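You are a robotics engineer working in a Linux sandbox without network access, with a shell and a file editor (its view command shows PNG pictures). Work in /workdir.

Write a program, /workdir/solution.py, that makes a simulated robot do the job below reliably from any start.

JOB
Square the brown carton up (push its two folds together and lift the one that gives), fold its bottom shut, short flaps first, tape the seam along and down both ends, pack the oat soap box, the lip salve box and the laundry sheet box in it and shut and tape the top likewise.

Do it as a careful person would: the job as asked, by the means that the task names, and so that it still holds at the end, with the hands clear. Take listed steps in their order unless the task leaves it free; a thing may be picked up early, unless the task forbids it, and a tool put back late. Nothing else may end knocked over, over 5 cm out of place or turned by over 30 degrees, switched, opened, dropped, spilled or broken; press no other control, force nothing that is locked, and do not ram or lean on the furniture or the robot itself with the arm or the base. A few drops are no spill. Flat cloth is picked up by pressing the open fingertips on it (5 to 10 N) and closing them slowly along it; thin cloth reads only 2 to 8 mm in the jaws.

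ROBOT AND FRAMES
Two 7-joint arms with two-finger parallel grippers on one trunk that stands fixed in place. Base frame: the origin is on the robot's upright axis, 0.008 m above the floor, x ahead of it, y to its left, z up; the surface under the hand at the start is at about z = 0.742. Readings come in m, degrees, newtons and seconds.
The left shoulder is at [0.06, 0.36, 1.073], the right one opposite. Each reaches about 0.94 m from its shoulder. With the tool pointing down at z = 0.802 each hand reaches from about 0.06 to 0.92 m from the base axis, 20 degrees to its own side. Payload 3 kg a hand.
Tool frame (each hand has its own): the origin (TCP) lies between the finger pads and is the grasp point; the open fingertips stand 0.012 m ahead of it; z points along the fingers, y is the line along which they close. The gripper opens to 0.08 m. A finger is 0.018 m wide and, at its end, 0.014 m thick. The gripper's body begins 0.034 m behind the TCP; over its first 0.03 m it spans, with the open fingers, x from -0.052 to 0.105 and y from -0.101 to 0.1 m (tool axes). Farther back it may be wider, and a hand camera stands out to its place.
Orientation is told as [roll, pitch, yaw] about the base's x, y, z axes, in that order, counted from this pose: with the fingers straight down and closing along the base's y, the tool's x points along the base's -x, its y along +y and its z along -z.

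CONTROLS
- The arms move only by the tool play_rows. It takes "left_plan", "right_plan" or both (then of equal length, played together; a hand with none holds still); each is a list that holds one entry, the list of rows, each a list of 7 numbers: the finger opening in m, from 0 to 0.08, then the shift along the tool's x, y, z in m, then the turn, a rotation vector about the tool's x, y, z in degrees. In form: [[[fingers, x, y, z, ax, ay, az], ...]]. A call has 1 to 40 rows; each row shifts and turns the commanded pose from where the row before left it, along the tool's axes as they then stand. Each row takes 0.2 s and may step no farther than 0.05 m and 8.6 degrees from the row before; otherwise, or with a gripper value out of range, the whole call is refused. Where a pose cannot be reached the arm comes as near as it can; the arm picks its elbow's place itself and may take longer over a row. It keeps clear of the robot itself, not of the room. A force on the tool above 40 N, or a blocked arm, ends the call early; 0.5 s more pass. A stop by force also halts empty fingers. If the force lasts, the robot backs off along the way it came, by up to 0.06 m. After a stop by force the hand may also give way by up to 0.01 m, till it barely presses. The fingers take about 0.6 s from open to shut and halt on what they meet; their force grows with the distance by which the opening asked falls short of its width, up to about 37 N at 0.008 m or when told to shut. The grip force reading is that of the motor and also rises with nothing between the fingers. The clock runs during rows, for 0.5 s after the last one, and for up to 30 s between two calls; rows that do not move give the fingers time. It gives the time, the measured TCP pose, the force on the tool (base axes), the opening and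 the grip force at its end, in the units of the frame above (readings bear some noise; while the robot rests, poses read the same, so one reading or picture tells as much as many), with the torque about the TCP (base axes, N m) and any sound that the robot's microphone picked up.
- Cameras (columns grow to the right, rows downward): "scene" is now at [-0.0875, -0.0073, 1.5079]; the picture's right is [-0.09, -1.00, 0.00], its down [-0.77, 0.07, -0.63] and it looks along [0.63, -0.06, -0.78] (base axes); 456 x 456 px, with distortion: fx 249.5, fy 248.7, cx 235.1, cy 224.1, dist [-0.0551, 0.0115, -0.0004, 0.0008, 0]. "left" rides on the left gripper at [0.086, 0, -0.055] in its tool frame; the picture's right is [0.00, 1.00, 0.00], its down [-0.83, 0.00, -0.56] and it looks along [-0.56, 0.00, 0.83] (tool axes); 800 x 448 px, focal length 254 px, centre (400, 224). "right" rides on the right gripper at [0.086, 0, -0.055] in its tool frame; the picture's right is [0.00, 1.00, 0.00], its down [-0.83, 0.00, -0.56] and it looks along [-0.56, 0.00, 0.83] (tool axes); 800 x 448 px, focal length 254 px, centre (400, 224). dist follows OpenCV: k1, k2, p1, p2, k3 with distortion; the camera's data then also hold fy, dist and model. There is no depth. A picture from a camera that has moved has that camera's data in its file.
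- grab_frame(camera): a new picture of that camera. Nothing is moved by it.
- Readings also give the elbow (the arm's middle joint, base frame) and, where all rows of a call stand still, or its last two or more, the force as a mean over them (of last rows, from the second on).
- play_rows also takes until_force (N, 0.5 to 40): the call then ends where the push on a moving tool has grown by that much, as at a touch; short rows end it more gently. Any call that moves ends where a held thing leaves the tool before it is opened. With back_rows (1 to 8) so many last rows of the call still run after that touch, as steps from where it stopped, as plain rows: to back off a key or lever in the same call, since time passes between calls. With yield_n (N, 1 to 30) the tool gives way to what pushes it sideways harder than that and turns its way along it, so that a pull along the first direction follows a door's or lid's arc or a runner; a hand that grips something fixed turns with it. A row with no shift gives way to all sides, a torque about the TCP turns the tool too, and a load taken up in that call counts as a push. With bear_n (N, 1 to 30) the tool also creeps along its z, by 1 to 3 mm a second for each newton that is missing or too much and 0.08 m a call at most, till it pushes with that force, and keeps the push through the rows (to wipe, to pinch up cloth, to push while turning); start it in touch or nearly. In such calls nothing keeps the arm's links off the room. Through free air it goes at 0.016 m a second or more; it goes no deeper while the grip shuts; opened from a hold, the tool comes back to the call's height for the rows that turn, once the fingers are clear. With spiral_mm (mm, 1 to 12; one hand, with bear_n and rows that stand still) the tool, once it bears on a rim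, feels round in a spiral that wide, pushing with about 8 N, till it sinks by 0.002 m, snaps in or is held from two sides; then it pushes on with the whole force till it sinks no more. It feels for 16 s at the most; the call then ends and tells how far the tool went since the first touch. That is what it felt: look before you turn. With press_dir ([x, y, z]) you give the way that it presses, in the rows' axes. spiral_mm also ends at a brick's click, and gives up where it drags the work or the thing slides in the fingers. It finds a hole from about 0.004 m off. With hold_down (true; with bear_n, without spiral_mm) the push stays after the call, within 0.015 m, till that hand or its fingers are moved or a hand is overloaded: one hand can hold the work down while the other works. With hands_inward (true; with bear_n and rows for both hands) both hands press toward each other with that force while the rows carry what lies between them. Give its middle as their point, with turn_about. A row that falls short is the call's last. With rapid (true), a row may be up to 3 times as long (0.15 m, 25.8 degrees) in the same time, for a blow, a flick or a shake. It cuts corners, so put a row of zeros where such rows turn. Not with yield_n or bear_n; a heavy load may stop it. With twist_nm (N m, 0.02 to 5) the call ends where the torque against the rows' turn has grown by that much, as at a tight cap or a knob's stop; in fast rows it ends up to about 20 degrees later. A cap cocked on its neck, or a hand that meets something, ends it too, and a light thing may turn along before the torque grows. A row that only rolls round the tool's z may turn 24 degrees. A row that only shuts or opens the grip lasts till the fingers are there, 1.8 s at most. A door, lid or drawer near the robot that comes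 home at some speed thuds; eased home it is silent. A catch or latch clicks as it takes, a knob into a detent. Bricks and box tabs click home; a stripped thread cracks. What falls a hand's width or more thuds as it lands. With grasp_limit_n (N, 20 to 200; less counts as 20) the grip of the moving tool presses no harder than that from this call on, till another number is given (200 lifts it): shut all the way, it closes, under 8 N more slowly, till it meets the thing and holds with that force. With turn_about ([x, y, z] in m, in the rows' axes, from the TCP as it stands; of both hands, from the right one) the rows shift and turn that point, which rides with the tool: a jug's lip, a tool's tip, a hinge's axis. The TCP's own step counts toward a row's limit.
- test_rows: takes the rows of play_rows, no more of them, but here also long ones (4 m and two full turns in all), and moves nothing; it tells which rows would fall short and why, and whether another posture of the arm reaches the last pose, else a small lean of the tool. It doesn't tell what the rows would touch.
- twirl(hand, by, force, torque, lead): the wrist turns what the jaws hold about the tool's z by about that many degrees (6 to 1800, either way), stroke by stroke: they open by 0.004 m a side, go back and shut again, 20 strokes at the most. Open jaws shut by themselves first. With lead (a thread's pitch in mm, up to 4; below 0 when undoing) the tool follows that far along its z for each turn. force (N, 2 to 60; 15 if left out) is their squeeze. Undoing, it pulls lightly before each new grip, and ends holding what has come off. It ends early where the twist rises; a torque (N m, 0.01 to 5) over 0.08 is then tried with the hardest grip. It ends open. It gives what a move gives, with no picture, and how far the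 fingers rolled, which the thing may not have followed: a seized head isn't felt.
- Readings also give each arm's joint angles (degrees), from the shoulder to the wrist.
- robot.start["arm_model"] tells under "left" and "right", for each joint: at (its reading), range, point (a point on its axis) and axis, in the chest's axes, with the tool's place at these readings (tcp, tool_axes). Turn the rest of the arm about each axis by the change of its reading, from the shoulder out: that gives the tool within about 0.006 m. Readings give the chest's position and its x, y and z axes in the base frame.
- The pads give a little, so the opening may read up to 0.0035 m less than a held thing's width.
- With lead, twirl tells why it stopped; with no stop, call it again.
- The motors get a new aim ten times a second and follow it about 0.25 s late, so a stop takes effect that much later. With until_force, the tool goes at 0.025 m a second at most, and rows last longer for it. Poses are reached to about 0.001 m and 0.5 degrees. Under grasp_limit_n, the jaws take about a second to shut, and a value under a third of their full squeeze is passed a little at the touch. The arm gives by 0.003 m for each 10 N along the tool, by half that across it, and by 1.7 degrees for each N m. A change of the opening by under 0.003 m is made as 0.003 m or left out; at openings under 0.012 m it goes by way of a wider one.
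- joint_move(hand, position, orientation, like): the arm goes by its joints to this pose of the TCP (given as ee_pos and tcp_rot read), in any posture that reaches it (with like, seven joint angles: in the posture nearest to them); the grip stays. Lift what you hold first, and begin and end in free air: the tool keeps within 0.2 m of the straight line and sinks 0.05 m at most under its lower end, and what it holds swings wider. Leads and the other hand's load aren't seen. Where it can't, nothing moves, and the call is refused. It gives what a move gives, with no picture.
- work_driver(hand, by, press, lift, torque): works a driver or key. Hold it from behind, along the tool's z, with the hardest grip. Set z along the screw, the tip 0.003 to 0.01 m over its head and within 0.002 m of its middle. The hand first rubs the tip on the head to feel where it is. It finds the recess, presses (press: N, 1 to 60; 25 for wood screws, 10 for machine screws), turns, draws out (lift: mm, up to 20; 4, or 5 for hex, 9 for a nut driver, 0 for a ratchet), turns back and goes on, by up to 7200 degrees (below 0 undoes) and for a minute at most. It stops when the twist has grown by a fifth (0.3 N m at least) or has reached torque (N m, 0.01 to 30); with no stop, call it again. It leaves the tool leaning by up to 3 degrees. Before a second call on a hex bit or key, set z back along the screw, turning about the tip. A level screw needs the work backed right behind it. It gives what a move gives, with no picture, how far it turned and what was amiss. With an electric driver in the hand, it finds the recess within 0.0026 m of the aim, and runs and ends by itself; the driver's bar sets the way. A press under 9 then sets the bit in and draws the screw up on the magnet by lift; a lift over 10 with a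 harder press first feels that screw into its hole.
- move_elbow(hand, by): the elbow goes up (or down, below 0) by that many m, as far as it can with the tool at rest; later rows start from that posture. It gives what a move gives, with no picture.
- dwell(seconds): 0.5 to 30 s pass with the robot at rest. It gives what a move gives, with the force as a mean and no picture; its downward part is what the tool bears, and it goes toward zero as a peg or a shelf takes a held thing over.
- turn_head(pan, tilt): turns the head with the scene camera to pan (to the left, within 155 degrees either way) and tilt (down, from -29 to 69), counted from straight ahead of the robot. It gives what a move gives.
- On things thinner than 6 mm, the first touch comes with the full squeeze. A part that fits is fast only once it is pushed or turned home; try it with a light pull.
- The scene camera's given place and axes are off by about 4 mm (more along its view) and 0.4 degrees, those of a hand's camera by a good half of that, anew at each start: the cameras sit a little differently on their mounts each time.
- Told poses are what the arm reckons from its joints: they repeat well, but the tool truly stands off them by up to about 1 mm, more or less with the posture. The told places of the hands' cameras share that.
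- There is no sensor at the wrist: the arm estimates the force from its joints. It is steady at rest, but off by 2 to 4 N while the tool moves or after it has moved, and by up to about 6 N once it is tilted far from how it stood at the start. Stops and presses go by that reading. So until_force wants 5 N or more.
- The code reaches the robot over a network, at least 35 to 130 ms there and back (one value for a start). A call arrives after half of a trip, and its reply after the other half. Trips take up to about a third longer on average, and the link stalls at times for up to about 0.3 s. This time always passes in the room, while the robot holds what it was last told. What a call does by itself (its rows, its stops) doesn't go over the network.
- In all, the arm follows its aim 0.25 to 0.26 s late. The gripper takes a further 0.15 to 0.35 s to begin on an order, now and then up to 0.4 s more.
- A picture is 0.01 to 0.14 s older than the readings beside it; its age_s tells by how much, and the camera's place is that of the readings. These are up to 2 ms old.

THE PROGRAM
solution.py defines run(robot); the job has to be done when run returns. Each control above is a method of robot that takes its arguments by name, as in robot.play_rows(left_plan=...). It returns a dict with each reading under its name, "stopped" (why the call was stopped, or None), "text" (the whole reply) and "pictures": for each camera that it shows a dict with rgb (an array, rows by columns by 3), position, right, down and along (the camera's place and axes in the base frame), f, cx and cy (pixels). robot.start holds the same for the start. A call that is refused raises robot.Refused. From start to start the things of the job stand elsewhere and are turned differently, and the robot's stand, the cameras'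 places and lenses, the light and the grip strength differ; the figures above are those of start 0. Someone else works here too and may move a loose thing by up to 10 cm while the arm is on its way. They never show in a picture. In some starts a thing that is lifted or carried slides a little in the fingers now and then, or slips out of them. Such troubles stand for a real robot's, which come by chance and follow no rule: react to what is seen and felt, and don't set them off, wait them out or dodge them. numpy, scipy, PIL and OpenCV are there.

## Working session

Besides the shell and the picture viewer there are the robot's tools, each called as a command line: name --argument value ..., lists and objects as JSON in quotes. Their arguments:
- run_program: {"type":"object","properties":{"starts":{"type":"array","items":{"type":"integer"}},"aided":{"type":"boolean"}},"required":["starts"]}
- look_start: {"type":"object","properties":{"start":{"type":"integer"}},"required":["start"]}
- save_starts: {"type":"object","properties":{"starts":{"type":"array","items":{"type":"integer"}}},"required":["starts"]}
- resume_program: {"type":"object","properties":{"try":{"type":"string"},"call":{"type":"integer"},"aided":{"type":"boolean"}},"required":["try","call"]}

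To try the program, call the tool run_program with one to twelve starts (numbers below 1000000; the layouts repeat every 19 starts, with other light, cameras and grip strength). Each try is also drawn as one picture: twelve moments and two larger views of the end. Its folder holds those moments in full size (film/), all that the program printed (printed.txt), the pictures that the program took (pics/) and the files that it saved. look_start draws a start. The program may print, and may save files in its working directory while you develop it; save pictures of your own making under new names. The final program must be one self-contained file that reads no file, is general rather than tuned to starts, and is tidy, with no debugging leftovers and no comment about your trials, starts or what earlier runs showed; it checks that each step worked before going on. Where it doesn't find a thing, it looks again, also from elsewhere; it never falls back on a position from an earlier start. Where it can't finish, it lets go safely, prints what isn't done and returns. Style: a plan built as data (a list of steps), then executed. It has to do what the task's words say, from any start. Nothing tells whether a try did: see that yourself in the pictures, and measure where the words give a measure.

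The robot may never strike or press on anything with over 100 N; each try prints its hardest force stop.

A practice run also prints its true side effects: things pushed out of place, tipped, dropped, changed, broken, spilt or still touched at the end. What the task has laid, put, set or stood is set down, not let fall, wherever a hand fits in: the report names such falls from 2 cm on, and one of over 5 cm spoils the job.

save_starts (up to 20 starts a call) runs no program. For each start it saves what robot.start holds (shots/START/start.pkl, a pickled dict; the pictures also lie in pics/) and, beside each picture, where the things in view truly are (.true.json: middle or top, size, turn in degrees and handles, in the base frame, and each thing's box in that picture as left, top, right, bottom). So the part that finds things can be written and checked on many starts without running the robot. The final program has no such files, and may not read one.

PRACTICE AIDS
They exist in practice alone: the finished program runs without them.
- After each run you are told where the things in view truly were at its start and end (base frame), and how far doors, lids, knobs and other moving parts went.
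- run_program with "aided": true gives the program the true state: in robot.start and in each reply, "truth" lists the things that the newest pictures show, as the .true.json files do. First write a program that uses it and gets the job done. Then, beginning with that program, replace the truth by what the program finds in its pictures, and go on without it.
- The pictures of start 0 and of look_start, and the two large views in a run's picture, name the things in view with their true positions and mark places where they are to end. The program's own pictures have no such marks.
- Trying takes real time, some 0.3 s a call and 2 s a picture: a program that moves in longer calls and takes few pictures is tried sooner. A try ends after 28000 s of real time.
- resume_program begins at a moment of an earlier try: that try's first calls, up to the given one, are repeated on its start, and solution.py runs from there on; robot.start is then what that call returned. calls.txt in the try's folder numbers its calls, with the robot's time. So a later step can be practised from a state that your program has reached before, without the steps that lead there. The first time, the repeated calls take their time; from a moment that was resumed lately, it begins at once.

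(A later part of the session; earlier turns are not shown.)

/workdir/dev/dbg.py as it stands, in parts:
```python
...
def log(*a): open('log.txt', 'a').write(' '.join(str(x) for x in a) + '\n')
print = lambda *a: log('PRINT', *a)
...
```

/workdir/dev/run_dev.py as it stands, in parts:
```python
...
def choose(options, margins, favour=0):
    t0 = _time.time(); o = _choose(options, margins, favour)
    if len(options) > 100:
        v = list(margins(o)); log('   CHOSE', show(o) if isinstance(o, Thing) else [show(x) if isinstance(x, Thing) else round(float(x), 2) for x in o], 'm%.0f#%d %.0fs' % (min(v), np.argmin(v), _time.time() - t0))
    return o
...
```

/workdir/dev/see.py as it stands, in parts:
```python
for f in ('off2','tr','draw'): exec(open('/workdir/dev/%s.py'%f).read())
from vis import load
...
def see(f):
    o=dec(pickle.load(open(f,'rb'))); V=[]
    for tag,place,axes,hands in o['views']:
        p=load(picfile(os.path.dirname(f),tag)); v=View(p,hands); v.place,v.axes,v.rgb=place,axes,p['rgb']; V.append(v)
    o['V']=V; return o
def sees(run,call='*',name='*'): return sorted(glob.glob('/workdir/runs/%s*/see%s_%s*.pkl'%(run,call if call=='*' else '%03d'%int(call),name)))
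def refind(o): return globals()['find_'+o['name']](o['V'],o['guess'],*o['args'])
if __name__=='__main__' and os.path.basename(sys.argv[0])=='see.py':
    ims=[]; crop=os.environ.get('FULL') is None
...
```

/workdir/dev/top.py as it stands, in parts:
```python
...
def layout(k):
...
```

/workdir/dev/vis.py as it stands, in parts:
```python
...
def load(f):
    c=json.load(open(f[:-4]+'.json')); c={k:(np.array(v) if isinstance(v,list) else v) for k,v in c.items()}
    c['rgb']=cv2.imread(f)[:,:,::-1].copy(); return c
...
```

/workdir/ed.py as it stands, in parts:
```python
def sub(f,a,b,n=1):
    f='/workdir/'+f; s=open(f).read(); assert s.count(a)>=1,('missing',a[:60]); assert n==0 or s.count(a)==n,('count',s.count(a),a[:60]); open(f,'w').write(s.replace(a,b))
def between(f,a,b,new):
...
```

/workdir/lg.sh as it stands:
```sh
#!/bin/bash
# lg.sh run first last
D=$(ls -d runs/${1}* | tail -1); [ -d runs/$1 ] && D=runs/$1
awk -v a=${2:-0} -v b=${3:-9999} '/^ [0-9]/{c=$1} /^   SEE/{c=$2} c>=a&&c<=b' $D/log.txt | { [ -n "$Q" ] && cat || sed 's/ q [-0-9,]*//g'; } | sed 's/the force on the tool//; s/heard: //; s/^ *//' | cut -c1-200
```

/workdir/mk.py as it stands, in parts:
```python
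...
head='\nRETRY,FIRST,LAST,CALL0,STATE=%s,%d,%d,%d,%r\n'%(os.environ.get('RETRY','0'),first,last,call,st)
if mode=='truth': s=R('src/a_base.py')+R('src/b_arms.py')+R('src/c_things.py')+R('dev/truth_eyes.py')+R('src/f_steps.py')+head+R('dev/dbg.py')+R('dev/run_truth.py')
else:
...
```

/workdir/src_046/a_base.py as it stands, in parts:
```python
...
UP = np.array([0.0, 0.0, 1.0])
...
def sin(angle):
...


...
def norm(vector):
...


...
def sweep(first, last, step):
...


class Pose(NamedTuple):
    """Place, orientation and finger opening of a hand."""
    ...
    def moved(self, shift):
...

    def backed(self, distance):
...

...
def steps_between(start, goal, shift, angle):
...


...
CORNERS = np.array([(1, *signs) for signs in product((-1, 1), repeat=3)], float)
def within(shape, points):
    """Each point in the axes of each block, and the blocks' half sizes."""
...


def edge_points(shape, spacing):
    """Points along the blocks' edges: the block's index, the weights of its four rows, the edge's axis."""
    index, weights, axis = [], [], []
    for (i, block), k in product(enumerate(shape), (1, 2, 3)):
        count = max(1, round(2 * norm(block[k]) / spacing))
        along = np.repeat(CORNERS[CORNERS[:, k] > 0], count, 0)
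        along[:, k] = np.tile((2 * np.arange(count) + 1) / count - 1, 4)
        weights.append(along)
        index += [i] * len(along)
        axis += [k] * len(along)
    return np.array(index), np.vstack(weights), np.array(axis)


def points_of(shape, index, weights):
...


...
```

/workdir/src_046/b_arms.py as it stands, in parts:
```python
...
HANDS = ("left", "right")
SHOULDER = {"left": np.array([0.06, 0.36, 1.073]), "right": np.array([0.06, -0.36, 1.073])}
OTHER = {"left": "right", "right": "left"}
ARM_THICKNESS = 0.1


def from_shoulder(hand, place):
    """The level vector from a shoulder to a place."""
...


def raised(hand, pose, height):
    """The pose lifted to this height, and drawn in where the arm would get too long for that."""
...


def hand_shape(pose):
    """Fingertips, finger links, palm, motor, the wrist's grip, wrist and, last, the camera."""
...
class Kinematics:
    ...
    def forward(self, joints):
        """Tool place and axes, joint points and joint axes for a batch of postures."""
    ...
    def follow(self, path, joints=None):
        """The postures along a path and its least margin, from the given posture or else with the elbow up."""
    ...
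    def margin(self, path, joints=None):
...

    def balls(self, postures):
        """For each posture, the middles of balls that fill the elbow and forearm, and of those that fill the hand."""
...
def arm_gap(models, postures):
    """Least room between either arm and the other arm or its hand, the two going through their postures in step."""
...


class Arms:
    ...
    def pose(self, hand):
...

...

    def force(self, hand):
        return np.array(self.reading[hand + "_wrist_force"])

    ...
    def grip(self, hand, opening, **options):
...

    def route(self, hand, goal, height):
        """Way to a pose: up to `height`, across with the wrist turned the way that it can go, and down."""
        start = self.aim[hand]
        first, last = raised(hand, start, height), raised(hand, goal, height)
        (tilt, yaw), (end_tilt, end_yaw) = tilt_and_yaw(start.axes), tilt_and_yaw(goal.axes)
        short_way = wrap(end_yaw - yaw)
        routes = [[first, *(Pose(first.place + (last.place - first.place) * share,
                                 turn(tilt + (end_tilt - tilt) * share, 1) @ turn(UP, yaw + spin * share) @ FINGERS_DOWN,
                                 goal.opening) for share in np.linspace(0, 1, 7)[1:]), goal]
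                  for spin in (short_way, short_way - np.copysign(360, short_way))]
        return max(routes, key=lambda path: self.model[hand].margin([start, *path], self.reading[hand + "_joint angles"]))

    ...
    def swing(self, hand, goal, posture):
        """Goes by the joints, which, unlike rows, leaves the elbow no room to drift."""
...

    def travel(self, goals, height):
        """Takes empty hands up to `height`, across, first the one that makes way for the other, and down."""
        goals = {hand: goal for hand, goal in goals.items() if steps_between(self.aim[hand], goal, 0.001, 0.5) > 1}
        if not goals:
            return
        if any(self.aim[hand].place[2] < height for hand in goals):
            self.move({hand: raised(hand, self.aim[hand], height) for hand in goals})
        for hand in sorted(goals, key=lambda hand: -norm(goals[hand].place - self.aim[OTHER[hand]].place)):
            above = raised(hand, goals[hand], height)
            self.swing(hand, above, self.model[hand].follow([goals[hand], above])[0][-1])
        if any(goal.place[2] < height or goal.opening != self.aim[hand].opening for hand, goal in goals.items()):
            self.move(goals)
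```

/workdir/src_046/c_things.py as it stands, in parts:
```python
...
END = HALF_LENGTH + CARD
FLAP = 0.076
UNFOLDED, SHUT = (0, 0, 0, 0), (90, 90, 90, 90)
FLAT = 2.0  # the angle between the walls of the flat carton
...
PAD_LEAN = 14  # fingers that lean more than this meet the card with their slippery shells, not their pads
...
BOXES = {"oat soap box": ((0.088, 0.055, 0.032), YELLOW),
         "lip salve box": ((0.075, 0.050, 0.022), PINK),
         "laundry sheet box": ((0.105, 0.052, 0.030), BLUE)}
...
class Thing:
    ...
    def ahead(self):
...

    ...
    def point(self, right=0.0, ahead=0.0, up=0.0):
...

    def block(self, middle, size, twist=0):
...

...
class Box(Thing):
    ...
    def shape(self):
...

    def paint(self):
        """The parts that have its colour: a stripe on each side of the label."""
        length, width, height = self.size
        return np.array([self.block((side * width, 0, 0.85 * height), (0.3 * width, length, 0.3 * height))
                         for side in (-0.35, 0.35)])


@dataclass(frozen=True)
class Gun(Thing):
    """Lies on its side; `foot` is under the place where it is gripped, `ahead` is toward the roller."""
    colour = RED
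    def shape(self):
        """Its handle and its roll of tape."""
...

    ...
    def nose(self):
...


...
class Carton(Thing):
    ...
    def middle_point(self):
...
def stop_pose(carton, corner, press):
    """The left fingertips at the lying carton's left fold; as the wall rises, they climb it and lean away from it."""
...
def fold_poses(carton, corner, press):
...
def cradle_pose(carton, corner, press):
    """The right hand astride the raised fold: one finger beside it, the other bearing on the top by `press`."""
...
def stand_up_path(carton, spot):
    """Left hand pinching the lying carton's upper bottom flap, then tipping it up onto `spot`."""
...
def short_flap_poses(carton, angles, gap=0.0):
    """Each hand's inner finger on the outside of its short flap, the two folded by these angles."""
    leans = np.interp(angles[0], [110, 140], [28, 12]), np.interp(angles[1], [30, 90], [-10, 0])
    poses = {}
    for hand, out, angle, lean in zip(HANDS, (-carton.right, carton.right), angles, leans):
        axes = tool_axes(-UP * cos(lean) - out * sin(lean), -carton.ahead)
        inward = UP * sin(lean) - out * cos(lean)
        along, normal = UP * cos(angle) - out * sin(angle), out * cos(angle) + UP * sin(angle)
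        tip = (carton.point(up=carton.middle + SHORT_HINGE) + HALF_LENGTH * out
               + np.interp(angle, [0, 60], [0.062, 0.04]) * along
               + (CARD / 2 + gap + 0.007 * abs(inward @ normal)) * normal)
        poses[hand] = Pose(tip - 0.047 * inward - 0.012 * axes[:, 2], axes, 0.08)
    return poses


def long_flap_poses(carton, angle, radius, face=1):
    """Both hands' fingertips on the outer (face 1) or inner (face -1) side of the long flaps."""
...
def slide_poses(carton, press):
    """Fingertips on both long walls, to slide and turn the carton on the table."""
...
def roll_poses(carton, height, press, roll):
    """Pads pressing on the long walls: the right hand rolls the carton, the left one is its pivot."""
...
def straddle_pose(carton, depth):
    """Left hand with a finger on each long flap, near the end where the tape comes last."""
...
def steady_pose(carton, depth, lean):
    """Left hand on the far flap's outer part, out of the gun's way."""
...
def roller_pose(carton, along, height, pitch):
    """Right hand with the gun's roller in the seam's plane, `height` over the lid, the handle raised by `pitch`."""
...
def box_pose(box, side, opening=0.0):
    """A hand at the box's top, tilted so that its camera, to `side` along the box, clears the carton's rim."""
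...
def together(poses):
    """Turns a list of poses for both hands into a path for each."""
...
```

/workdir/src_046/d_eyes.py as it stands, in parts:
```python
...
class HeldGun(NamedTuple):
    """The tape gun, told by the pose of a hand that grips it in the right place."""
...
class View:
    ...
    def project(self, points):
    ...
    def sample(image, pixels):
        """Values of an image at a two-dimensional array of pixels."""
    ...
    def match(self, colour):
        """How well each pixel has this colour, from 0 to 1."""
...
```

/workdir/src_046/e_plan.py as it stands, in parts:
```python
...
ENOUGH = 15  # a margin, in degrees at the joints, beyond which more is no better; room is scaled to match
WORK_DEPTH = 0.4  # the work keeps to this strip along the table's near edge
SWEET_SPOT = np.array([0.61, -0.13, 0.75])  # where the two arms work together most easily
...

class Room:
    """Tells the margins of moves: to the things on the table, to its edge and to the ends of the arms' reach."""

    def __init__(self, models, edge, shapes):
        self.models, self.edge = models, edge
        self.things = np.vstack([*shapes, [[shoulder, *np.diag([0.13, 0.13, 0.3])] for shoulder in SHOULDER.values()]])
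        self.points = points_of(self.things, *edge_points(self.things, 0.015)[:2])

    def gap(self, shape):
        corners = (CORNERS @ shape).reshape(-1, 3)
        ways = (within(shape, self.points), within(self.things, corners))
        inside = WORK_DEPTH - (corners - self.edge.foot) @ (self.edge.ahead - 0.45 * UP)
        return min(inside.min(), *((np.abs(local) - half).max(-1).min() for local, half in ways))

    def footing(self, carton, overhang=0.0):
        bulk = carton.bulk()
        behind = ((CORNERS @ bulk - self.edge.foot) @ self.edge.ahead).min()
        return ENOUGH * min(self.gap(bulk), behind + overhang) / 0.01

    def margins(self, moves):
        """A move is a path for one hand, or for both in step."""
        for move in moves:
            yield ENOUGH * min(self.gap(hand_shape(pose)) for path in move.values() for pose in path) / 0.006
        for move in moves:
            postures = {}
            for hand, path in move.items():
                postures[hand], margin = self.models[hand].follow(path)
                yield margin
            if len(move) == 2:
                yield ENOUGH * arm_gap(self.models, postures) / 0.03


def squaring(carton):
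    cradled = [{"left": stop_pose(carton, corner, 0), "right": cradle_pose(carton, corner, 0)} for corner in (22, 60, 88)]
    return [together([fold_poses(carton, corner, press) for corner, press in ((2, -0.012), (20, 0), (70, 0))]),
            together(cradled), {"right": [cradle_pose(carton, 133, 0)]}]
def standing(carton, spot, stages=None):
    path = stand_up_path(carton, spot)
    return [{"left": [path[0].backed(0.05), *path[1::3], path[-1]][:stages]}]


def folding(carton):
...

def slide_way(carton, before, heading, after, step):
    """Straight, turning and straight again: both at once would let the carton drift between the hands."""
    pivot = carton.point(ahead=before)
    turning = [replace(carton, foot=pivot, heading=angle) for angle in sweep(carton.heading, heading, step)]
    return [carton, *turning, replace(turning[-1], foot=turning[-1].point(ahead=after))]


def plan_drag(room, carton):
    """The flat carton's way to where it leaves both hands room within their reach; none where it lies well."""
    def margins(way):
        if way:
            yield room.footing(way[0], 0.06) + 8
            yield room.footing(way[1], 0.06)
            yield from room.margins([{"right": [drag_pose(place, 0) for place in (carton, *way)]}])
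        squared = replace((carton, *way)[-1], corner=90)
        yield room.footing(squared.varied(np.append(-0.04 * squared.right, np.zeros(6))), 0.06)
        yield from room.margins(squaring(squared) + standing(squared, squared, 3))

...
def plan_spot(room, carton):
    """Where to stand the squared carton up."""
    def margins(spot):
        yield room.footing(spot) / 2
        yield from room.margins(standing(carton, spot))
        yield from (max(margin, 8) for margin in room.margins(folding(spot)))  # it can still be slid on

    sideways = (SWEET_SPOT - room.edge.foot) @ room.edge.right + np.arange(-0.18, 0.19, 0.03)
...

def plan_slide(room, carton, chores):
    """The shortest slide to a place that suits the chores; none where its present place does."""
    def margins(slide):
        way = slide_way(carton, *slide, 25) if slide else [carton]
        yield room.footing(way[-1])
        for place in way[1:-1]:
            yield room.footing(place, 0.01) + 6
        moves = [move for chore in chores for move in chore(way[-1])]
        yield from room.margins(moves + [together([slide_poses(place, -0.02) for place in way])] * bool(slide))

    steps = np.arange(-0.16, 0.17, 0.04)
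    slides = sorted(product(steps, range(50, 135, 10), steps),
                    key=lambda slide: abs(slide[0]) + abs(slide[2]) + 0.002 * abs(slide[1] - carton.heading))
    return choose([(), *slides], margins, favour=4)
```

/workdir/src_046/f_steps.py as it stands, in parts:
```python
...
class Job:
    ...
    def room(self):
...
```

```bash
cd /workdir && Q=1 ./lg.sh 046_start48 174 177; Q=1 ./lg.sh 046_start48 153 160 | cut -c1-250; cat > dev/e36.py <<'E'
exec(open('/workdir/dev/see.py').read())
L=open('runs/046_start48/log.txt').read().split('\n'); q={}
for l in L:
    if re.match(r' \d+ t',l):
        for h,j in re.findall(r'\| ([lr]) \S+ F \S+ w\S+ q (\S+)',l): q[{'l':'left','r':'right'}[h]]=np.radians([eval(j)])
        if 172<=int(l.split()[0])<=177:
            p,t,pts,_=K['right'].forward(q['right']); hand=Pose(p[0],t[0],0.022); B=K['left'].balls(q['left'])[0][0]
            loc,half=within(HeldGun(hand).shape()[:1],B); print(l.split()[0],arm_gap(K,q).round(3),(np.abs(loc)-half).max(-1).round(3))
E
OMP_NUM_THREADS=1 python3 dev/e36.py
```

```text
174 t341 | l 672,67,952 F 2,-0,10 w80.1 q 19,28,5,98,15,51,-86 | r 423,48,1058 F 1,1,-3 w22.1 q -4,-5,40,147,131,66,-3
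175 t343 | l 672,67,952 F 2,1,10 w80.1 q 19,28,5,98,15,51,-86 | r 423,48,1170 F -2,2,-4 w22.1 q -4,-23,40,145,128,64,17
176 t345 | l 670,67,995 F -1,2,-2 w80.1 q 18,25,5,97,14,56,-85 the left forearm leant on something, up to 4 N
177 t346 | l 691,185,995 F 1,1,-0 w80.1 q 10,22,3,100,15,58,-96
153 t319 | l 671,67,952 F -2,1,13 w80.1 q 19,28,5,99,15,51,-86
154 t323 | l 671,67,952 F -2,1,12 w80.1 q 19,28,5,99,15,51,-86 | r 393,54,1049 F -1,2,-4 w22.1 q -3,-8,43,151,136,67,-32
155 t324 | l 671,67,952 F -3,1,13 w80.1 q 19,28,5,99,15,51,-86 | r 402,52,1049 F -1,1,-4 w22.1 q -4,-7,43,150,134,67,-32
156 t325 | l 671,67,952 F -2,1,13 w80.1 q 19,28,5,99,15,51,-86 | r 402,53,1049 F -3,2,-4 w22.1 q -4,-6,43,150,134,67,-32
157 t326 | l 672,66,952 F -1,1,11 w80.1 q 19,28,5,98,15,51,-86 | r 403,52,1049 F -4,2,-4 w22.1 q -4,-6,42,150,134,67,-32
158 t326 | l 672,66,952 F 1,-0,11 w80.1 q 19,28,5,98,15,51,-86 | r 405,52,1048 F -6,3,-3 w22.1 q -4,-6,42,150,134,67,-32 rip
159 t328 | l 672,67,952 F 2,-0,10 w80.1 q 19,28,5,98,15,51,-86 | r 407,52,1034 F -5,2,-0 w22.1 q -5,-3,42,149,133,68,-34 rip
160 t329 | l 672,67,952 F 1,-1,10 w80.1 q 19,28,5,98,15,51,-86 | r 418,49,1021 F -4,4,-3 w22.1 q -5,2,41,148,131,68,-31
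172 0.067 [[0.247 0.24  0.136 0.141 0.112 0.123 0.186]]
173 0.063 [[0.241 0.24  0.133 0.136 0.1   0.12  0.189]]
174 0.083 [[0.217 0.24  0.167 0.171 0.136 0.121 0.163]]
175 0.048 [[0.133 0.239 0.116 0.12  0.086 0.118 0.159]]
176 0.065 [[0.138 0.245 0.135 0.138 0.098 0.126 0.166]]
177 0.144 [[0.169 0.279 0.2   0.153 0.148 0.192 0.217]]
```

```bash
cd /workdir && ./lg.sh 046_start48 185 215 | grep -v "^[0-9]* t" | cut -c1-150; cat dev/crop.py; grep -n "grab" runs/046_start48/calls.txt | awk '{print $1}' | tr '\n' ' ' | cut -c200-420; for r in 044 046; do for d in runs/${r}_*; do grep -B7 "pressed .,.,.$" $d/log.txt | grep -A7 -v "xxx" | awk '/pressed/{n++} n%3==2 && !/pressed/ && !/--/' | tail -n 14 | sed 's/.*| r //; s/ q [-0-9,]*//; s/heard: //' | tr '\n' ';'; echo; done; done 2>/dev/null | grep .
```

```text
SEE 188 carton r0.25 true (665,10,760) 79.8 inv c87.5 f90,90,90,90 err -1,0,0/-0.1 c1 f0,0,-0,-0 q0.78,0.91
SEE 188 carton r0.25 true (665,10,760) 79.8 inv c87.5 f90,90,90,90 err -1,1,0/-0.1 c1 f-4,-3,-24,-19 q0.78,0.81
TROUBLE 8 #188 tape the tape does not hold all along
PRINT Could not tape the bottom's seam along and down both ends: the tape does not hold all along
SEE 199 carton r0.25 true (665,10,760) 79.8 inv c87.5 f90,90,90,90 err -1,2,0/-0.0 c1 f-4,-3,-23,-19 q0.77,0.79
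STEP 8 tape the bottom's seam along and down both ends call 199 t383
CHOSE [] m19#6 0s
SEE 204 carton r0 true (665,10,760) 79.8 inv c87.5 f90,90,90,90 err -1,2,0/-0.0 c1 f-4,-3,-23,-19 q0.73,0.66
SEE 207 carton r0.05 true (665,8,760) 79.8 inv c87.5 f90,90,90,90 err -4,0,0/0.6 c0 f0,0,-0,-0 q0.77,0.84
SEE 210 gun r0.16 true (729,-468,760) -9.0 err 0,1,0/0.4 q0.62,0.95
# crop.py run:call:x,y,z:half ... -> m.png ; crop round a 3D point (mm), half size in mm
exec(open('dev/see.py').read())
ims=[]
for a in sys.argv[1:]:
    r,c,p,h=a.split(':'); d=glob.glob('runs/%s*'%r)[0]; P=load(picfile(d,int(c))); v=View(P,np.zeros((0,4,3))); p=np.array(eval(p))/1000
    u=v.project(p); s=v.focal[0]*float(h)/1000/v.depth(p)
    M=np.array([[200/s,0,200-u[0]*200/s],[0,200/s,200-u[1]*200/s]]); ims.append(cv2.warpAffine(P['rgb'][...,::-1],M,(400,400),flags=cv2.INTER_CUBIC))
n=min(4,len(ims)); ims+=[0*ims[0]]*(-len(ims)%n); cv2.imwrite('m.png',np.vstack([np.hstack(ims[i:i+n]) for i in range(0,len(ims),n)]))
:115 119:119 120:120 122:122 123:123 126:126 131:131 187:187 188:188 189:189 190:190 191:191 198:198 199:199 203:203 204:204 206:206 207:207 210:210 215:215 263:263 264:264 268:268 269:269 275:275 276:276 280:280 281:281 
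386,-207,1020 F -8,-3,-7 w22.1;388,-205,1020 F -7,-3,-7 w22.4;389,-205,1020 F -7,-3,-6 w22.7;391,-205,1020 F -7,-3,-7 w22.7;392,-204,1020 F -7,-3,-6 w23.0;394,-204,1020 F -8,-3,-7 w23.0;405,-200,1006 F -4,-3,-7 w23.4 rip;
448,30,1090 F 5,-3,8 w21.9;387,42,1038 F 4,-1,0 w21.9;396,40,1037 F 2,-0,1 w21.9;397,40,1038 F 1,0,1 w21.9;398,40,1038 F 0,1,1 w21.9 rip;400,40,1023 F 0,0,3 w21.9 rip;412,38,1010 F 0,-1,2 w21.9 rip;
 170 t369 | l 599,-181,944 F -2,-0,13 w80.0;341,-286,1040 F -2,-0,-2 w22.0;349,-284,1039 F -7,-2,-3 w22.0 rip;351,-284,1025 F -5,-2,-2 w22.0;352,-284,1025 F -7,-1,-3 w22.0;354,-283,1025 F -8,-1,-3 w22.0 rip;365,-281,1012 F -6,-1,-1 w22.3 rip;
402,51,1048 F -2,2,-4 w22.1;403,51,1049 F -2,1,-4 w22.1;404,51,1048 F -3,2,-4 w22.1;405,50,1048 F -5,3,-4 w22.1;406,51,1048 F -5,3,-3 w22.1 rip;408,50,1034 F -5,2,-2 w22.1 rip;420,48,1021 F -2,4,-3 w22.1 rip;398,-113,959 F -5,0,-3 w22.1;398,-112,958 F -5,1,-3 w22.4;400,-112,958 F -6,-0,-3 w22.6;402,-112,958 F -6,-0,-3 w22.6;404,-112,958 F -6,-0,-3 w23.1;405,-112,959 F -6,0,-3 w23.1 rip;416,-109,946 F -5,1,-4 w23.4 snap, rip;
468,-84,1097 F -7,-1,1 w21.8;406,-84,1045 F -5,0,-4 w22.1;414,-84,1045 F -10,0,-3 w22.1;416,-84,1044 F -10,0,-4 w22.1;417,-84,1045 F -11,0,-4 w22.1 rip;420,-83,1030 F -12,1,-3 w22.1 rip;431,-84,1018 F -10,0,-4 w22.1 rip;471,-164,1022 F -7,-1,3 w21.8;409,-163,970 F -5,2,-2 w22.1;418,-163,970 F -8,2,-2 w22.1;419,-163,970 F -10,1,-2 w22.1 rip;421,-162,956 F -9,2,-3 w22.1;422,-162,956 F -11,1,-2 w22.1 rip;433,-163,943 F -9,-0,-2 w22.1 rip, snap, rip;
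```

```bash
cd /workdir && OMP_NUM_THREADS=1 python3 dev/crop.py 046_start48:189:553,30,910:90 046_start48:187:553,30,910:90 046_start48:198:553,30,910:90 046_start48:203:553,30,910:90; ls runs/046_start48/film; python3 - <<'E'
import json,glob
f=sorted(glob.glob('/workdir/runs/046_start48/pics/*.json'))[-1]; print(f,list(json.load(open(f))))
E
```

```text
00_0s.png
01_39s.png
02_66s.png
03_118s.png
04_176s.png
05_234s.png
06_330s.png
07_391s.png
08_539s.png
09_752s.png
10_836s.png
11_941s.png
/workdir/runs/046_start48/pics/531_right.json ['position', 'right', 'down', 'along', 'f', 'cx', 'cy', 'age_s']
```

View /workdir/m.png

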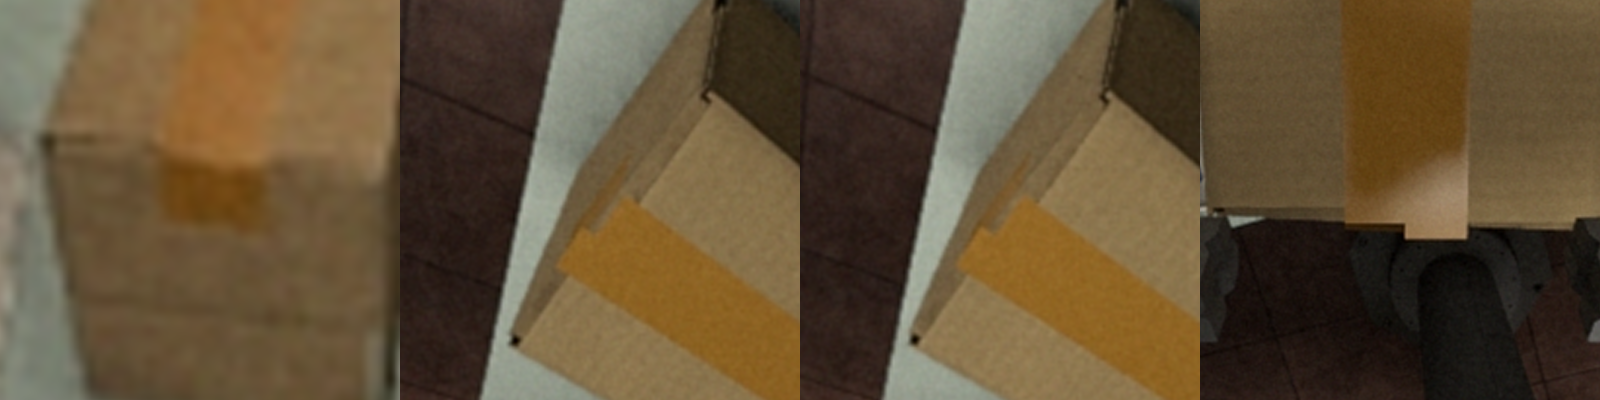

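View /workdir/runs/046_start48/film.png

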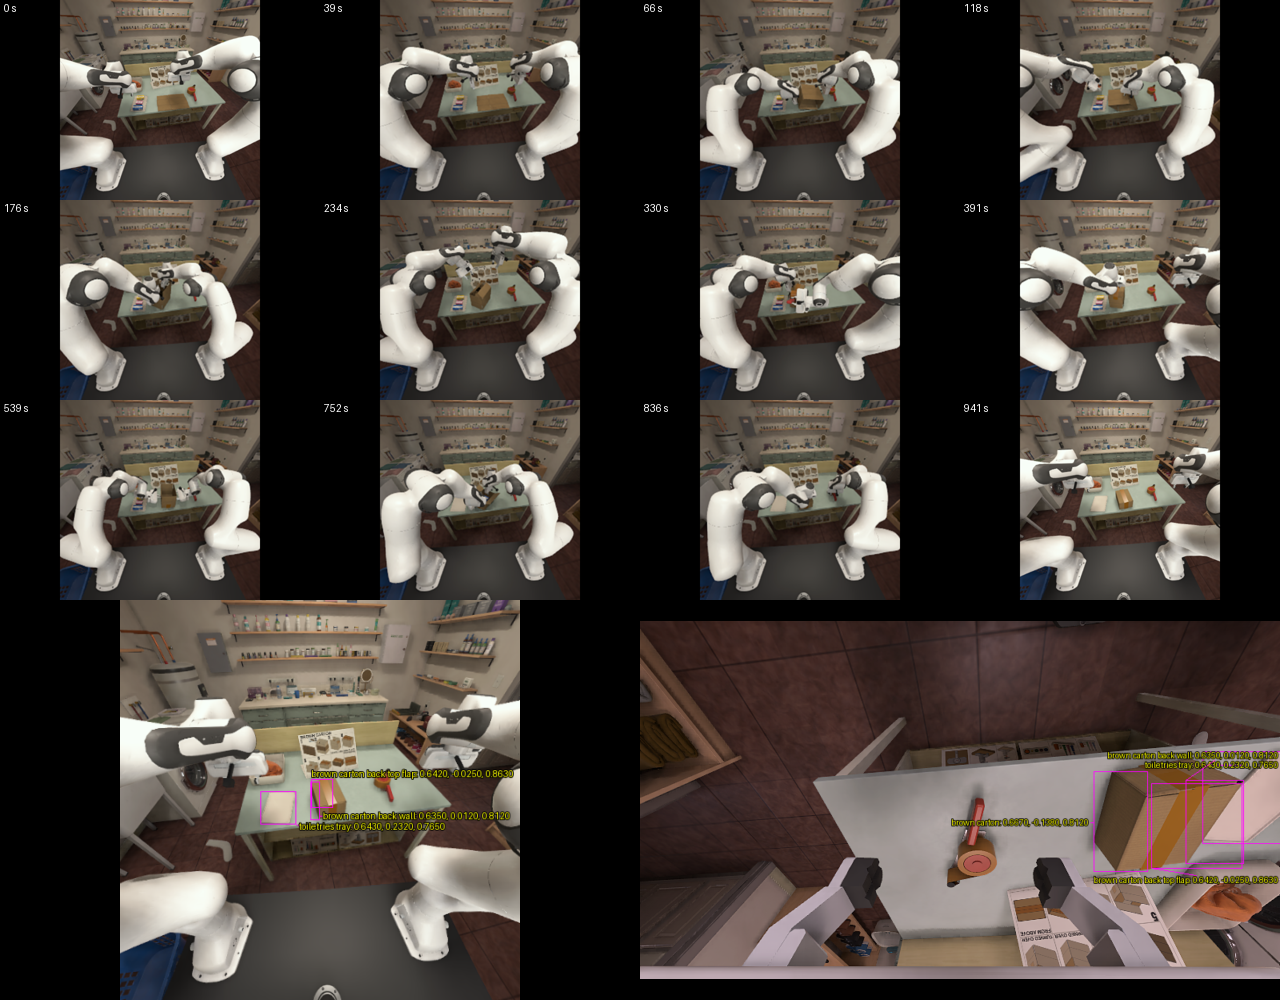

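```bash
cd /workdir && ./lg.sh 046_start48 115 127 | grep SEE; cat > dev/e36.py <<'E'
exec(open('/workdir/dev/see.py').read())
o=see(sees('046_start48',126)[0]); v=o['V'][0]; g=o['true']
ims=[]
for z in (0.029,0.056):
    a=np.arange(0.24,0.04,-0.0004); r=np.arange(-0.1,0.1,0.0004)
    P=g.point(up=z)+a[:,None,None]*g.ahead+r[None,:,None]*g.right
    im=v.sample(v.rgb,v.project(P)); im=(255*(im/255)**0.6).astype(np.uint8)[...,::-1].copy()
    for k in range(0,500,50): im[k,::4]=255; im[::4,k]=255
    cv2.circle(im,(int((0.033+0.1)/0.0004),int((0.24-0.179)/0.0004)),30,(0,255,0),1); ims.append(im)
cv2.imwrite('m.png',np.hstack(ims)); print((v.place-g.foot)@np.array([g.right,g.ahead,UP]).T)
E
OMP_NUM_THREADS=1 python3 dev/e36.py; grep -n "TAB\|pitch" dev/old_steps.py dev/x*.py src_042/f_steps.py | head -30
```

```text
SEE 115 carton r0.25 true (663,8,760) 79.8 inv c87.5 f89,89,50,49 err -2,1,0/-0.1 c1 f-2,-2,1,1 q0.70,0.90
SEE 120 carton r0 true (663,8,760) 79.8 inv c87.5 f89,89,50,49 err -2,1,0/-0.1 c1 f-2,-2,1,1 q0.80,0.79
SEE 123 carton r0.05 true (663,8,760) 79.6 inv c87.4 f90,90,90,90 err -3,-0,0/0.6 c-1 f0,0,0,-0 q0.71,0.89
SEE 126 gun r0.16 true (727,-467,760) -9.0 err 0,0,0/0.1 q0.63,0.94
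[ 0.    -0.086  0.186]
dev/old_steps.py:135:        def corner(side, angle, pitch, wall_press):
dev/old_steps.py:137:                               (ROLLER_RADIUS - 0.005) * sin(angle), pitch)
dev/old_steps.py:154:        arms.move({"right": [roller_pose(carton, -end - out, up, pitch) for out, up, pitch in ((0.010, 0.008, 40), (0.018, 0.002, 35), (0.019, -0.014, 30))]}, step=0.005)
dev/old_steps.py:159:        for out, pitch in ((0.008, 35), (0.010, 45), (0.012, 52), (0.015, 60), (0.018, 70), (0.045, 60), (0.08, 60)):
dev/old_steps.py:160:            arms.move({"right": roller_pose(carton, -end - out, -0.058, pitch)}, step=0.01)
src_042/f_steps.py:4:TAB_STATIONS = (0.012, 0.031, 0.051)  # below the lid: there the roller presses the tape onto the end walls
src_042/f_steps.py:315:        if lengths < len(SEAM_STATIONS) + 2 * len(TAB_STATIONS) or taped_share(self.views.values(), self.carton) < 0.8:
src_042/f_steps.py:343:        for along, height, pitch in stations:
src_042/f_steps.py:347:                arms.move({"right": roller_pose(carton, along + out * rise, height + up * rise, pitch)}, step=0.005)
src_042/f_steps.py:359:        arms.travel({"right": roller_pose(carton, END + 0.03, -TAB_STATIONS[-1], 80)}, self.table + 0.36)
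src_042/f_steps.py:361:        arms.move({"right": roller_pose(carton, END + 0.02, -TAB_STATIONS[-1], 80)})
src_042/f_steps.py:364:        depth = self.press_tape([(END, -down, 80) for down in TAB_STATIONS[::-1]], (1, 0), 0.005, at_ease)
src_042/f_steps.py:371:        arms.move({"right": [roller_pose(carton, -END - out, height, pitch) for out, height, pitch in
src_042/f_steps.py:373:        depth = self.press_tape([(-END, -down, pitch) for down, pitch in zip(TAB_STATIONS, (30, 31, 36))], (-1, 0), 0.001, at_ease)
src_042/f_steps.py:374:        for pitch in range(42, 60, 4):
src_042/f_steps.py:375:            arms.move({"right": roller_pose(carton, -END - ROLLER_RADIUS + depth - 0.003, -TAB_STATIONS[-1], pitch)}, step=0.01)
```

View /workdir/m.png

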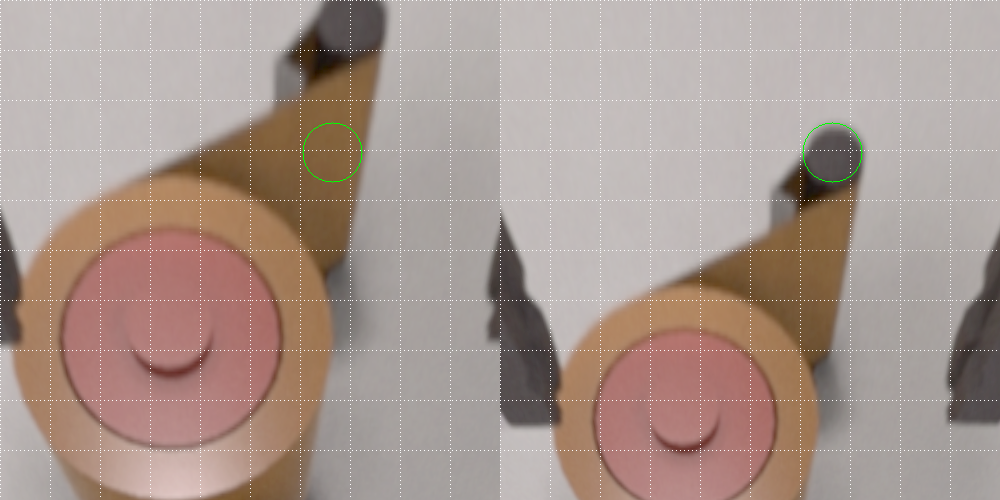

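```bash
cd /workdir && cat > /tmp/p.py <<'E'
import sys; sys.path.insert(0,'/workdir')
from ed import *
# arms
sub('src/b_arms.py','ARM_THICKNESS = 0.1\n','ARM_THICKNESS = 0.115\n')
between('src/b_arms.py','    def travel(self',None,'''    def travel(self, goals, height):
        """Takes empty hands up to `height`, across, first the one that makes way for the other, and down."""
        goals = {hand: goal for hand, goal in goals.items() if steps_between(self.aim[hand], goal, 0.001, 0.5) > 1}
        if any(self.aim[hand].place[2] < height for hand in goals):
            self.move({hand: raised(hand, self.aim[hand], height) for hand in goals})
        above = {hand: raised(hand, goal, height) for hand, goal in goals.items()}
        now = {hand: np.radians([self.joints(hand)]) for hand in HANDS}
        ways = {hand: np.linspace(now[hand][0], self.model[hand].follow([goals[hand], above[hand]])[0][-1], 5)[1:]
                for hand in goals}
        for hand in sorted(goals, key=lambda hand: -arm_gap(self.model, {**now, hand: ways[hand]})):
            self.swing(hand, above[hand], ways[hand][-1])
        if any(goal.place[2] < height or goal.opening != self.aim[hand].opening for hand, goal in goals.items()):
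            self.move(goals)


''')
sub('src/b_arms.py','self.reading[hand + "_joint angles"]))','self.joints(hand)))')
sub('src/b_arms.py','    def force(self, hand):','''    def joints(self, hand):
        return self.reading[hand + "_joint angles"]

    def force(self, hand):''')
# things
sub('src/c_things.py','- out * sin(lean), -carton.ahead)','- out * sin(lean), np.cross(out, UP))')
sub('src/c_things.py','''                         for side in (-0.35, 0.35)])
''','''                         for side in (-0.35, 0.35)])

    def headroom(self):
        """The space that a hand passes through to take it."""
        return np.array([self.block((0, 0, 0.17), (0.21, 0.12, 0.28))])
''')
sub('src/c_things.py','UNFOLDED, SHUT = (0, 0, 0, 0), (90, 90, 90, 90)','UNFOLDED, SPREAD, SHUT = (0, 0, 0, 0), (0, 0, -60, -60), (90, 90, 90, 90)')
sub('src/a_base.py','def edge_points(','''def outside(shape, points):
    """How far the nearest of the points stays outside the shape."""
    local, half = within(shape, points.reshape(-1, 3))
    return (np.abs(local) - half).max(-1).min()


def edge_points(''')
# planner
between('src/e_plan.py','class Room:','def slide_way(','''class Room:
    """Tells the margins of moves: to the things on the table, to its edge and to the ends of the arms' reach."""

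    def __init__(self, models, edge, tray, gun, boxes):
        self.models, self.edge, self.boxes = models, edge, boxes
        shoulders = [[shoulder, *np.diag([0.13, 0.13, 0.3])] for shoulder in SHOULDER.values()]
        self.things = np.vstack([shoulders, gun.nose(), *(thing.shape() for thing in (tray, gun, *boxes))])
        self.points = points_of(self.things, *edge_points(self.things, 0.015)[:2])

    def gap(self, shape):
        corners = CORNERS @ shape
        inside = WORK_DEPTH - (corners - self.edge.foot) @ (self.edge.ahead - 0.45 * UP)
        return min(inside.min(), outside(shape, self.points), outside(self.things, corners))

    def footing(self, carton, overhang=0.0, needed=0.01):
        bulk = carton.bulk()
        behind = ((CORNERS @ bulk - self.edge.foot) @ self.edge.ahead).min()
        return ENOUGH * min(self.gap(bulk), behind + overhang) / needed

    def margins(self, moves):
        """A move is a path for one hand, or for both in step."""
        for move in moves:
            yield ENOUGH * min(self.gap(hand_shape(pose)) for path in move.values() for pose in path) / 0.006
        for move in moves:
            postures = {}
            for hand, path in move.items():
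                postures[hand], margin = self.models[hand].follow(path)
                yield margin
            if len(move) == 2:
                yield ENOUGH * arm_gap(self.models, postures) / 0.03


def squaring(room, carton):
    cradled = [{"left": stop_pose(carton, corner, 0), "right": cradle_pose(carton, corner, 0)} for corner in (22, 60, 88)]
    return room.margins([together([fold_poses(carton, corner, press) for corner, press in ((2, -0.012), (20, 0), (70, 0))]),
                         together(cradled), {"right": [cradle_pose(carton, 133, 0)]}])


def standing(room, carton, spot, stages=None):
    path = stand_up_path(carton, spot)
    return room.margins([{"left": [path[0].backed(0.05), *path[1::3], path[-1]][:stages]}])


def folding_short(room, carton):
    above = {hand: pose.moved(0.1 * UP) for hand, pose in short_flap_poses(carton, (0, 0), 0.02).items()}
    return room.margins([together([above, *(short_flap_poses(carton, (angle, angle)) for angle in (0, 90, 147))])])


def folding_long(room, carton):
    first = min(carton.flaps[2:]) - 25
    return room.margins([together([long_flap_poses(carton, first, 0.1), long_flap_poses(carton, 95, 0.045)])])


def taping(room, carton):
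    stroke = [(END + 0.03, -0.05, 80), (END, 0.012, 80), (0.06, 0.01, 80), (-0.02, 0.01, 66), (-END, 0.01, 45),
              (-END - 0.015, -0.05, 20)]
    poses = [roller_pose(carton, *station) for station in stroke]
    steady = [steady_pose(carton, 0, lean) for lean in (28, 28, PAD_LEAN, PAD_LEAN)]
    return room.margins([{"right": poses[:3], "left": [straddle_pose(carton, 0)]}, {"right": poses[2:], "left": steady}])


def rolling(room, carton):
    rolls = [roll_poses(carton, 0.18, 0, roll) for roll in sweep(0, 180, 45)]
    return room.margins([together([roll_poses(carton, 0.102, -0.02, 0), *rolls,
                                   roll_poses(carton, 0.078, 0, 180), roll_poses(carton, 0.078, -0.02, 180)])])


def packing_hand(box, carton):
    """The hand that has less far to reach, and how far that is."""
    reach, hand = min((max(norm(from_shoulder(hand, thing.foot)) for thing in (box, carton)), hand) for hand in HANDS)
    return hand, reach


def easiest_grip(model, box):
    """The better of the two ways to hold a box, and its margin."""
    poses = [box_pose(box, side) for side in sorted((-1, 1), key=lambda side: side * box.ahead[0])]
    return max(((pose, min(ENOUGH, model.margin([pose, pose.moved(0.2 * UP)]))) for pose in poses), key=lambda grip: grip[1])


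def packing(room, carton):
    """For the first of the boxes that are left; it is a lesser matter if the flaps hang over the others."""
    spread, (box, *later) = replace(carton, flaps=SPREAD), room.boxes
    hand, reach = packing_hand(box, carton)

    def headroom(box):
        bulk, space = spread.bulk(), box.headroom()
        return ENOUGH * min(outside(bulk, CORNERS @ space), outside(space, CORNERS @ bulk)) / 0.01

    yield ENOUGH * (0.82 - reach) / 0.03
    yield min([headroom(box), *(max(headroom(other), SECOND_BEST) for other in later)])
    yield from room.margins([together([long_flap_poses(carton, angle, 0.056, -1) for angle in (10, -105)])])
    yield from folding_long(room, spread)
    for place in (replace(box, foot=carton.foot, heading=carton.heading), box):
        yield easiest_grip(room.models[hand], place)[1]


''')
sub('src/e_plan.py','WORK_DEPTH =','SECOND_BEST = 10  # the margin given to a place that will do for now, but calls for another slide later\nWORK_DEPTH =')
sub('src/e_plan.py','room.footing(way[0], 0.06) + 8','room.footing(way[0], 0.06, 0.004)')
sub('src/e_plan.py','''        yield from room.margins(squaring(squared) + standing(squared, squared, 3))''','''        yield from squaring(room, squared)
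        yield from standing(room, squared, squared, 3)''')
sub('src/e_plan.py','''        yield room.footing(spot) / 2
        yield from room.margins(standing(carton, spot))
        yield from (max(margin, 8) for margin in room.margins(folding(spot)))  # it can still be slid on
''','''        yield room.footing(spot, needed=0.02)
        yield from standing(room, carton, spot)
        yield from (max(margin, SECOND_BEST) for margin in folding_short(room, spot))
''')
between('src/e_plan.py','def plan_slide','    steps = np.arange(-0.16','''def plan_slide(room, carton, chore):
    """The shortest slide to a place that suits the chore; none where its present place does."""
    def margins(slide):
        if not slide:
            yield room.footing(replace(carton, flaps=UNFOLDED), 0.01)
            yield from chore(room, carton)
            return
        way = slide_way(replace(carton, flaps=UNFOLDED), *slide, 25)
        yield room.footing(way[-1])
        for place in way[1:-1]:
            yield room.footing(place, 0.01, 0.005)
        yield from chore(room, way[-1])
        yield from room.margins([together([slide_poses(place, -0.02) for place in way])])

''')
sub('src/e_plan.py','range(50, 135, 10)','range(40, 135, 10)')
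sub('src/e_plan.py','return choose([(), *slides], margins, favour=4)','return choose([(), *slides], margins, favour=ENOUGH - SECOND_BEST)')
E
python3 /tmp/p.py && cat > dev/e28.py <<'E'
for f in ('off2','tr','draw','top'): exec(open('dev/%s.py'%f).read())
def room_of(o,n=0): return Room(K,o['edge'],o['tray'],o['gun'],[o[b] for b in BOXES][n:])
_choose=choose; INFO=['']
def choose(options,margins,favour=0):
    t0=time.time(); o=_choose(options,margins,favour); t=time.time()-t0; v=list(margins(o)); INFO[0]=('m%.0f#%d'%(min(v),np.argmin(v)) if min(v)<14 else '')+(' %.0fs'%t if t>3 else ''); return o
D=lambda c:'%.0f,%.0f,%d'%(*c.foot[:2]*100,c.heading)
if __name__=='__main__':
  for k in map(int,sys.argv[1:]):
    o=layout(k); R=room_of(o); s='%2d'%k; c=o['carton']
    g=plan_drag(R,c); g=g[-1] if g else c; s+=' drag %s %s'%('-' if g is c else '%s %d'%(((g.middle_point()-c.middle_point())[:2]*100).round(),g.heading-c.heading),INFO[0])
    c=plan_spot(R,replace(g,corner=90)); s+='|spot %s %s'%(D(c),INFO[0])
    for nm,ch,n in (('s',folding_short,0),('l',folding_long,0),('tape',taping,0),('roll',rolling,0),('p1',packing,0),('p2',packing,1),('p3',packing,2),('s',folding_short,3),('l',folding_long,3),('tape',taping,3)):
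        if nm=='p1': c=replace(c,stance='upright')
        R=room_of(o,n); sl=plan_slide(R,c,ch)
        if sl: c=replace(slide_way(c,*sl,25)[-1],flaps=UNFOLDED)
        if ch is packing: c=replace(c,flaps=SPREAD); nm+=packing_hand(R.boxes[0],c)[0][0].upper()
        if sl or INFO[0] or 'R' in nm: s+='|%s %s %s'%(nm,D(c) if sl else '-',INFO[0])
    print(s,flush=True)
E
time bash two.sh dev/e28.py
```

```text
 0 drag [ 0. -2.] 0 |spot 61,-13,70 |l 59,-17,80 |tape 61,-9,110  6s|roll 60,-9,120 |p1R 63,-21,100 m6#12 14s|p2R - m6#10 11s|p3R - m6#10 11s|s 63,-21,70 |l 63,-20,60 |tape 63,-20,100 
 1 drag [-1. -5.] 0 |spot 62,-13,70 |l 61,-13,80 |tape 62,-9,110 |roll - m13#1|p1L 62,-9,50 m7#14 18s|p2L - m7#10 12s|p3L - m7#10 13s|l 58,-16,80 |tape 59,-12,110 
 2 drag [-3.  5.] 0 |spot 57,-19,70 |l 56,-22,90 |tape 57,-26,100 m7#7 5s|roll 57,-26,110 |p1R 55,-19,40 m5#12 12s|p2R 52,-25,90 m3#13 7s|p3R - m3#10 13s|s 52,-25,70 |l 56,-19,40 m4#6 10s|tape 53,-32,110 m5#5
 3 drag [-2. -1.] 0 |spot 67,-12,50 |l - m-21#2 18s|tape 64,-15,60 m-16#12 23s|roll 66,-16,80 |p1L 66,-12,110 m5#14 4s|p2L - m6#11 6s|p3L - m5#11 7s|s 66,-12,70 |l 66,-12,110  5s|tape 68,-16,90 
 4 drag - |spot 62,-13,70 |l 61,-13,80 |tape 64,3,80  8s|roll 61,-13,80 |p1L 60,-8,50 m7#13 27s|p2L - m7#10 13s|p3L - m7#10 12s|l 57,-11,80 |tape 59,-11,110  4s
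 5 drag [-3. -2.] 12 |spot 59,-13,70 |l 59,-13,80 |tape 60,3,110 m13#9 13s|roll 61,-9,70 |p1L 54,-2,120 m6#13 15s|p2L 51,-5,50 m6#14 15s|p3L - m6#10 7s|s 51,-5,80 |l 51,-1,90 |tape 53,-5,120  5s
 6 drag [-3.  4.] -12 |spot 62,-13,70 |l 57,-28,80  5s|tape 63,3,80  12s|roll 61,-4,70 |p1L 53,2,120 m9#13 21s|p2L 59,-8,50 m6#14 14s|p3L - m6#10 11s|l 56,-15,80 |tape 58,-15,110 
 7 drag [-6.  1.] -12 |spot 64,-13,70 |l 62,-24,100 m12#7 3s|tape 68,-9,70 m12#9 13s|roll - m13#1|p1R 64,-21,100 m6#13 5s|p2R - m6#10 11s|p3L 64,-17,110 m4#12 6s|s 64,-17,70 |l 63,-13,100 m13#7 3s|tape - m14#6
 8 drag [-5. -1.] 0 |spot 65,-13,60 |l 64,-10,110 m11#7 7s|tape 68,-6,70  5s|roll 65,-13,70 |p1L 68,-13,110 m4#14 11s|p2L - m4#11 8s|p3L - m4#11 9s|s 67,-10,60  5s|l 63,-21,70  5s|tape 63,-21,100 
 9 drag [-6.  6.] -24 |spot 62,-13,70 |l 61,-13,80 |tape 61,-21,100 m8#8 4s|roll - m11#1|p1R 60,-29,90 m1#12 7s|p2R - m1#10 11s|p3L 59,-21,100 m3#12 6s|s 60,-17,80 |l 61,-17,70 |tape 60,-25,100 
10 drag - |spot 68,-12,50 |l 65,-15,50 m-21#7 20s|tape 65,-15,60 m-10#12 21s|roll 67,-12,70 |p1L 66,-16,110 m5#13 9s|p2L - m5#10 4s|p3L 71,-1,70 m1#13 14s|s 67,-12,60  12s|l 67,-12,110 m12#7 6s|tape 68,-16,90 
11 drag [-7. -6.] 0 |spot 68,-13,90 m10#5 10s|s 68,-13,60 m3#0 11s|l 68,-13,110 m10#7|tape 72,-12,80  10s|roll 71,-24,90 |p1R 69,-20,100 m5#12 11s|p2L 68,-17,110 m4#3|p3L - m3#12|s 69,-20,70 m10#9 12s|l 69,-13,110 m9#9 5s|tape 68,-9,90 
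12 drag [-0.  0.] 12 |spot 63,-13,70 |l 63,-24,100 m12#7 11s|tape 68,-5,70  6s|roll 68,-5,80 |p1L 70,6,70 m7#12 23s|p2L - m7#10 10s|p3R 72,-9,110 m7#13 13s|s 66,-8,60  4s|l 64,4,90 m13#7 9s
13 drag [-6. -1.] 12 |spot 65,-20,60 |l 63,-23,70 m11#8|tape 67,-16,60 m9#8 6s|roll 63,-27,100 m12#9|p1R - m-6#12 11s|p2R - m2#10 8s|p3R - m2#10 9s|s 64,-19,70  4s|l 63,-23,60 m4#0|tape 65,-23,90 m11#13
14 drag [-6. -4.] 0 |spot 62,-13,70 |l 59,-16,80  8s|tape 63,3,80  11s|roll 60,-12,80 |p1L 58,-12,50 m8#13 20s|p2L - m8#10 10s|p3L - m8#10 12s|l 59,-12,70 |tape 59,-12,110 
15 drag - |spot 68,-16,50 |l 66,-19,50 m-37#7 18s|tape - m-30#6 16s|roll 66,-19,60 m-32#8 23s|p1R 66,-23,100 m6#13 5s|p2R - m6#10 8s|p3L 66,-19,110 m2#12 3s|s 68,-15,70 m13#6 13s|l 66,-11,110 m13#7|tape 68,-23,90 
16 drag [-6. -4.] 0 m2#6 4s|spot 60,-25,70 m4#1|s - m14#4|l 57,-28,90 m5#6 4s|tape 57,-28,100 m3#7 6s|roll - m13#1|p1R 54,-36,80 m-3#0 4s|p2R 56,-29,90 m3#12|p3R - m3#10 6s|s 58,-25,70 |tape 58,-29,100 m13#8
17 drag [-2. -1.] -24 |spot 59,-13,70 |l 58,-21,90 |tape 58,-13,110 m10#0 9s|roll - m10#0|p1R 63,-24,100 m4#12 13s|p2R - m4#10 12s|p3R - m4#10 7s|s 62,-20,60 |l 62,-20,70 |tape 62,-20,100 
18 drag [-7.  2.] -24 |spot 60,-13,70 |l 60,-13,80 |tape 61,-9,110  8s|roll 63,-21,80 |p1R 63,-21,100 m6#12 15s|p2R - m6#10 9s|p3R - m6#10 9s|s 61,-24,60 |l 62,-20,70  7s|tape 62,-20,100 
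real	9m32.352s
user	18m11.379s
sys	0m26.488s
```

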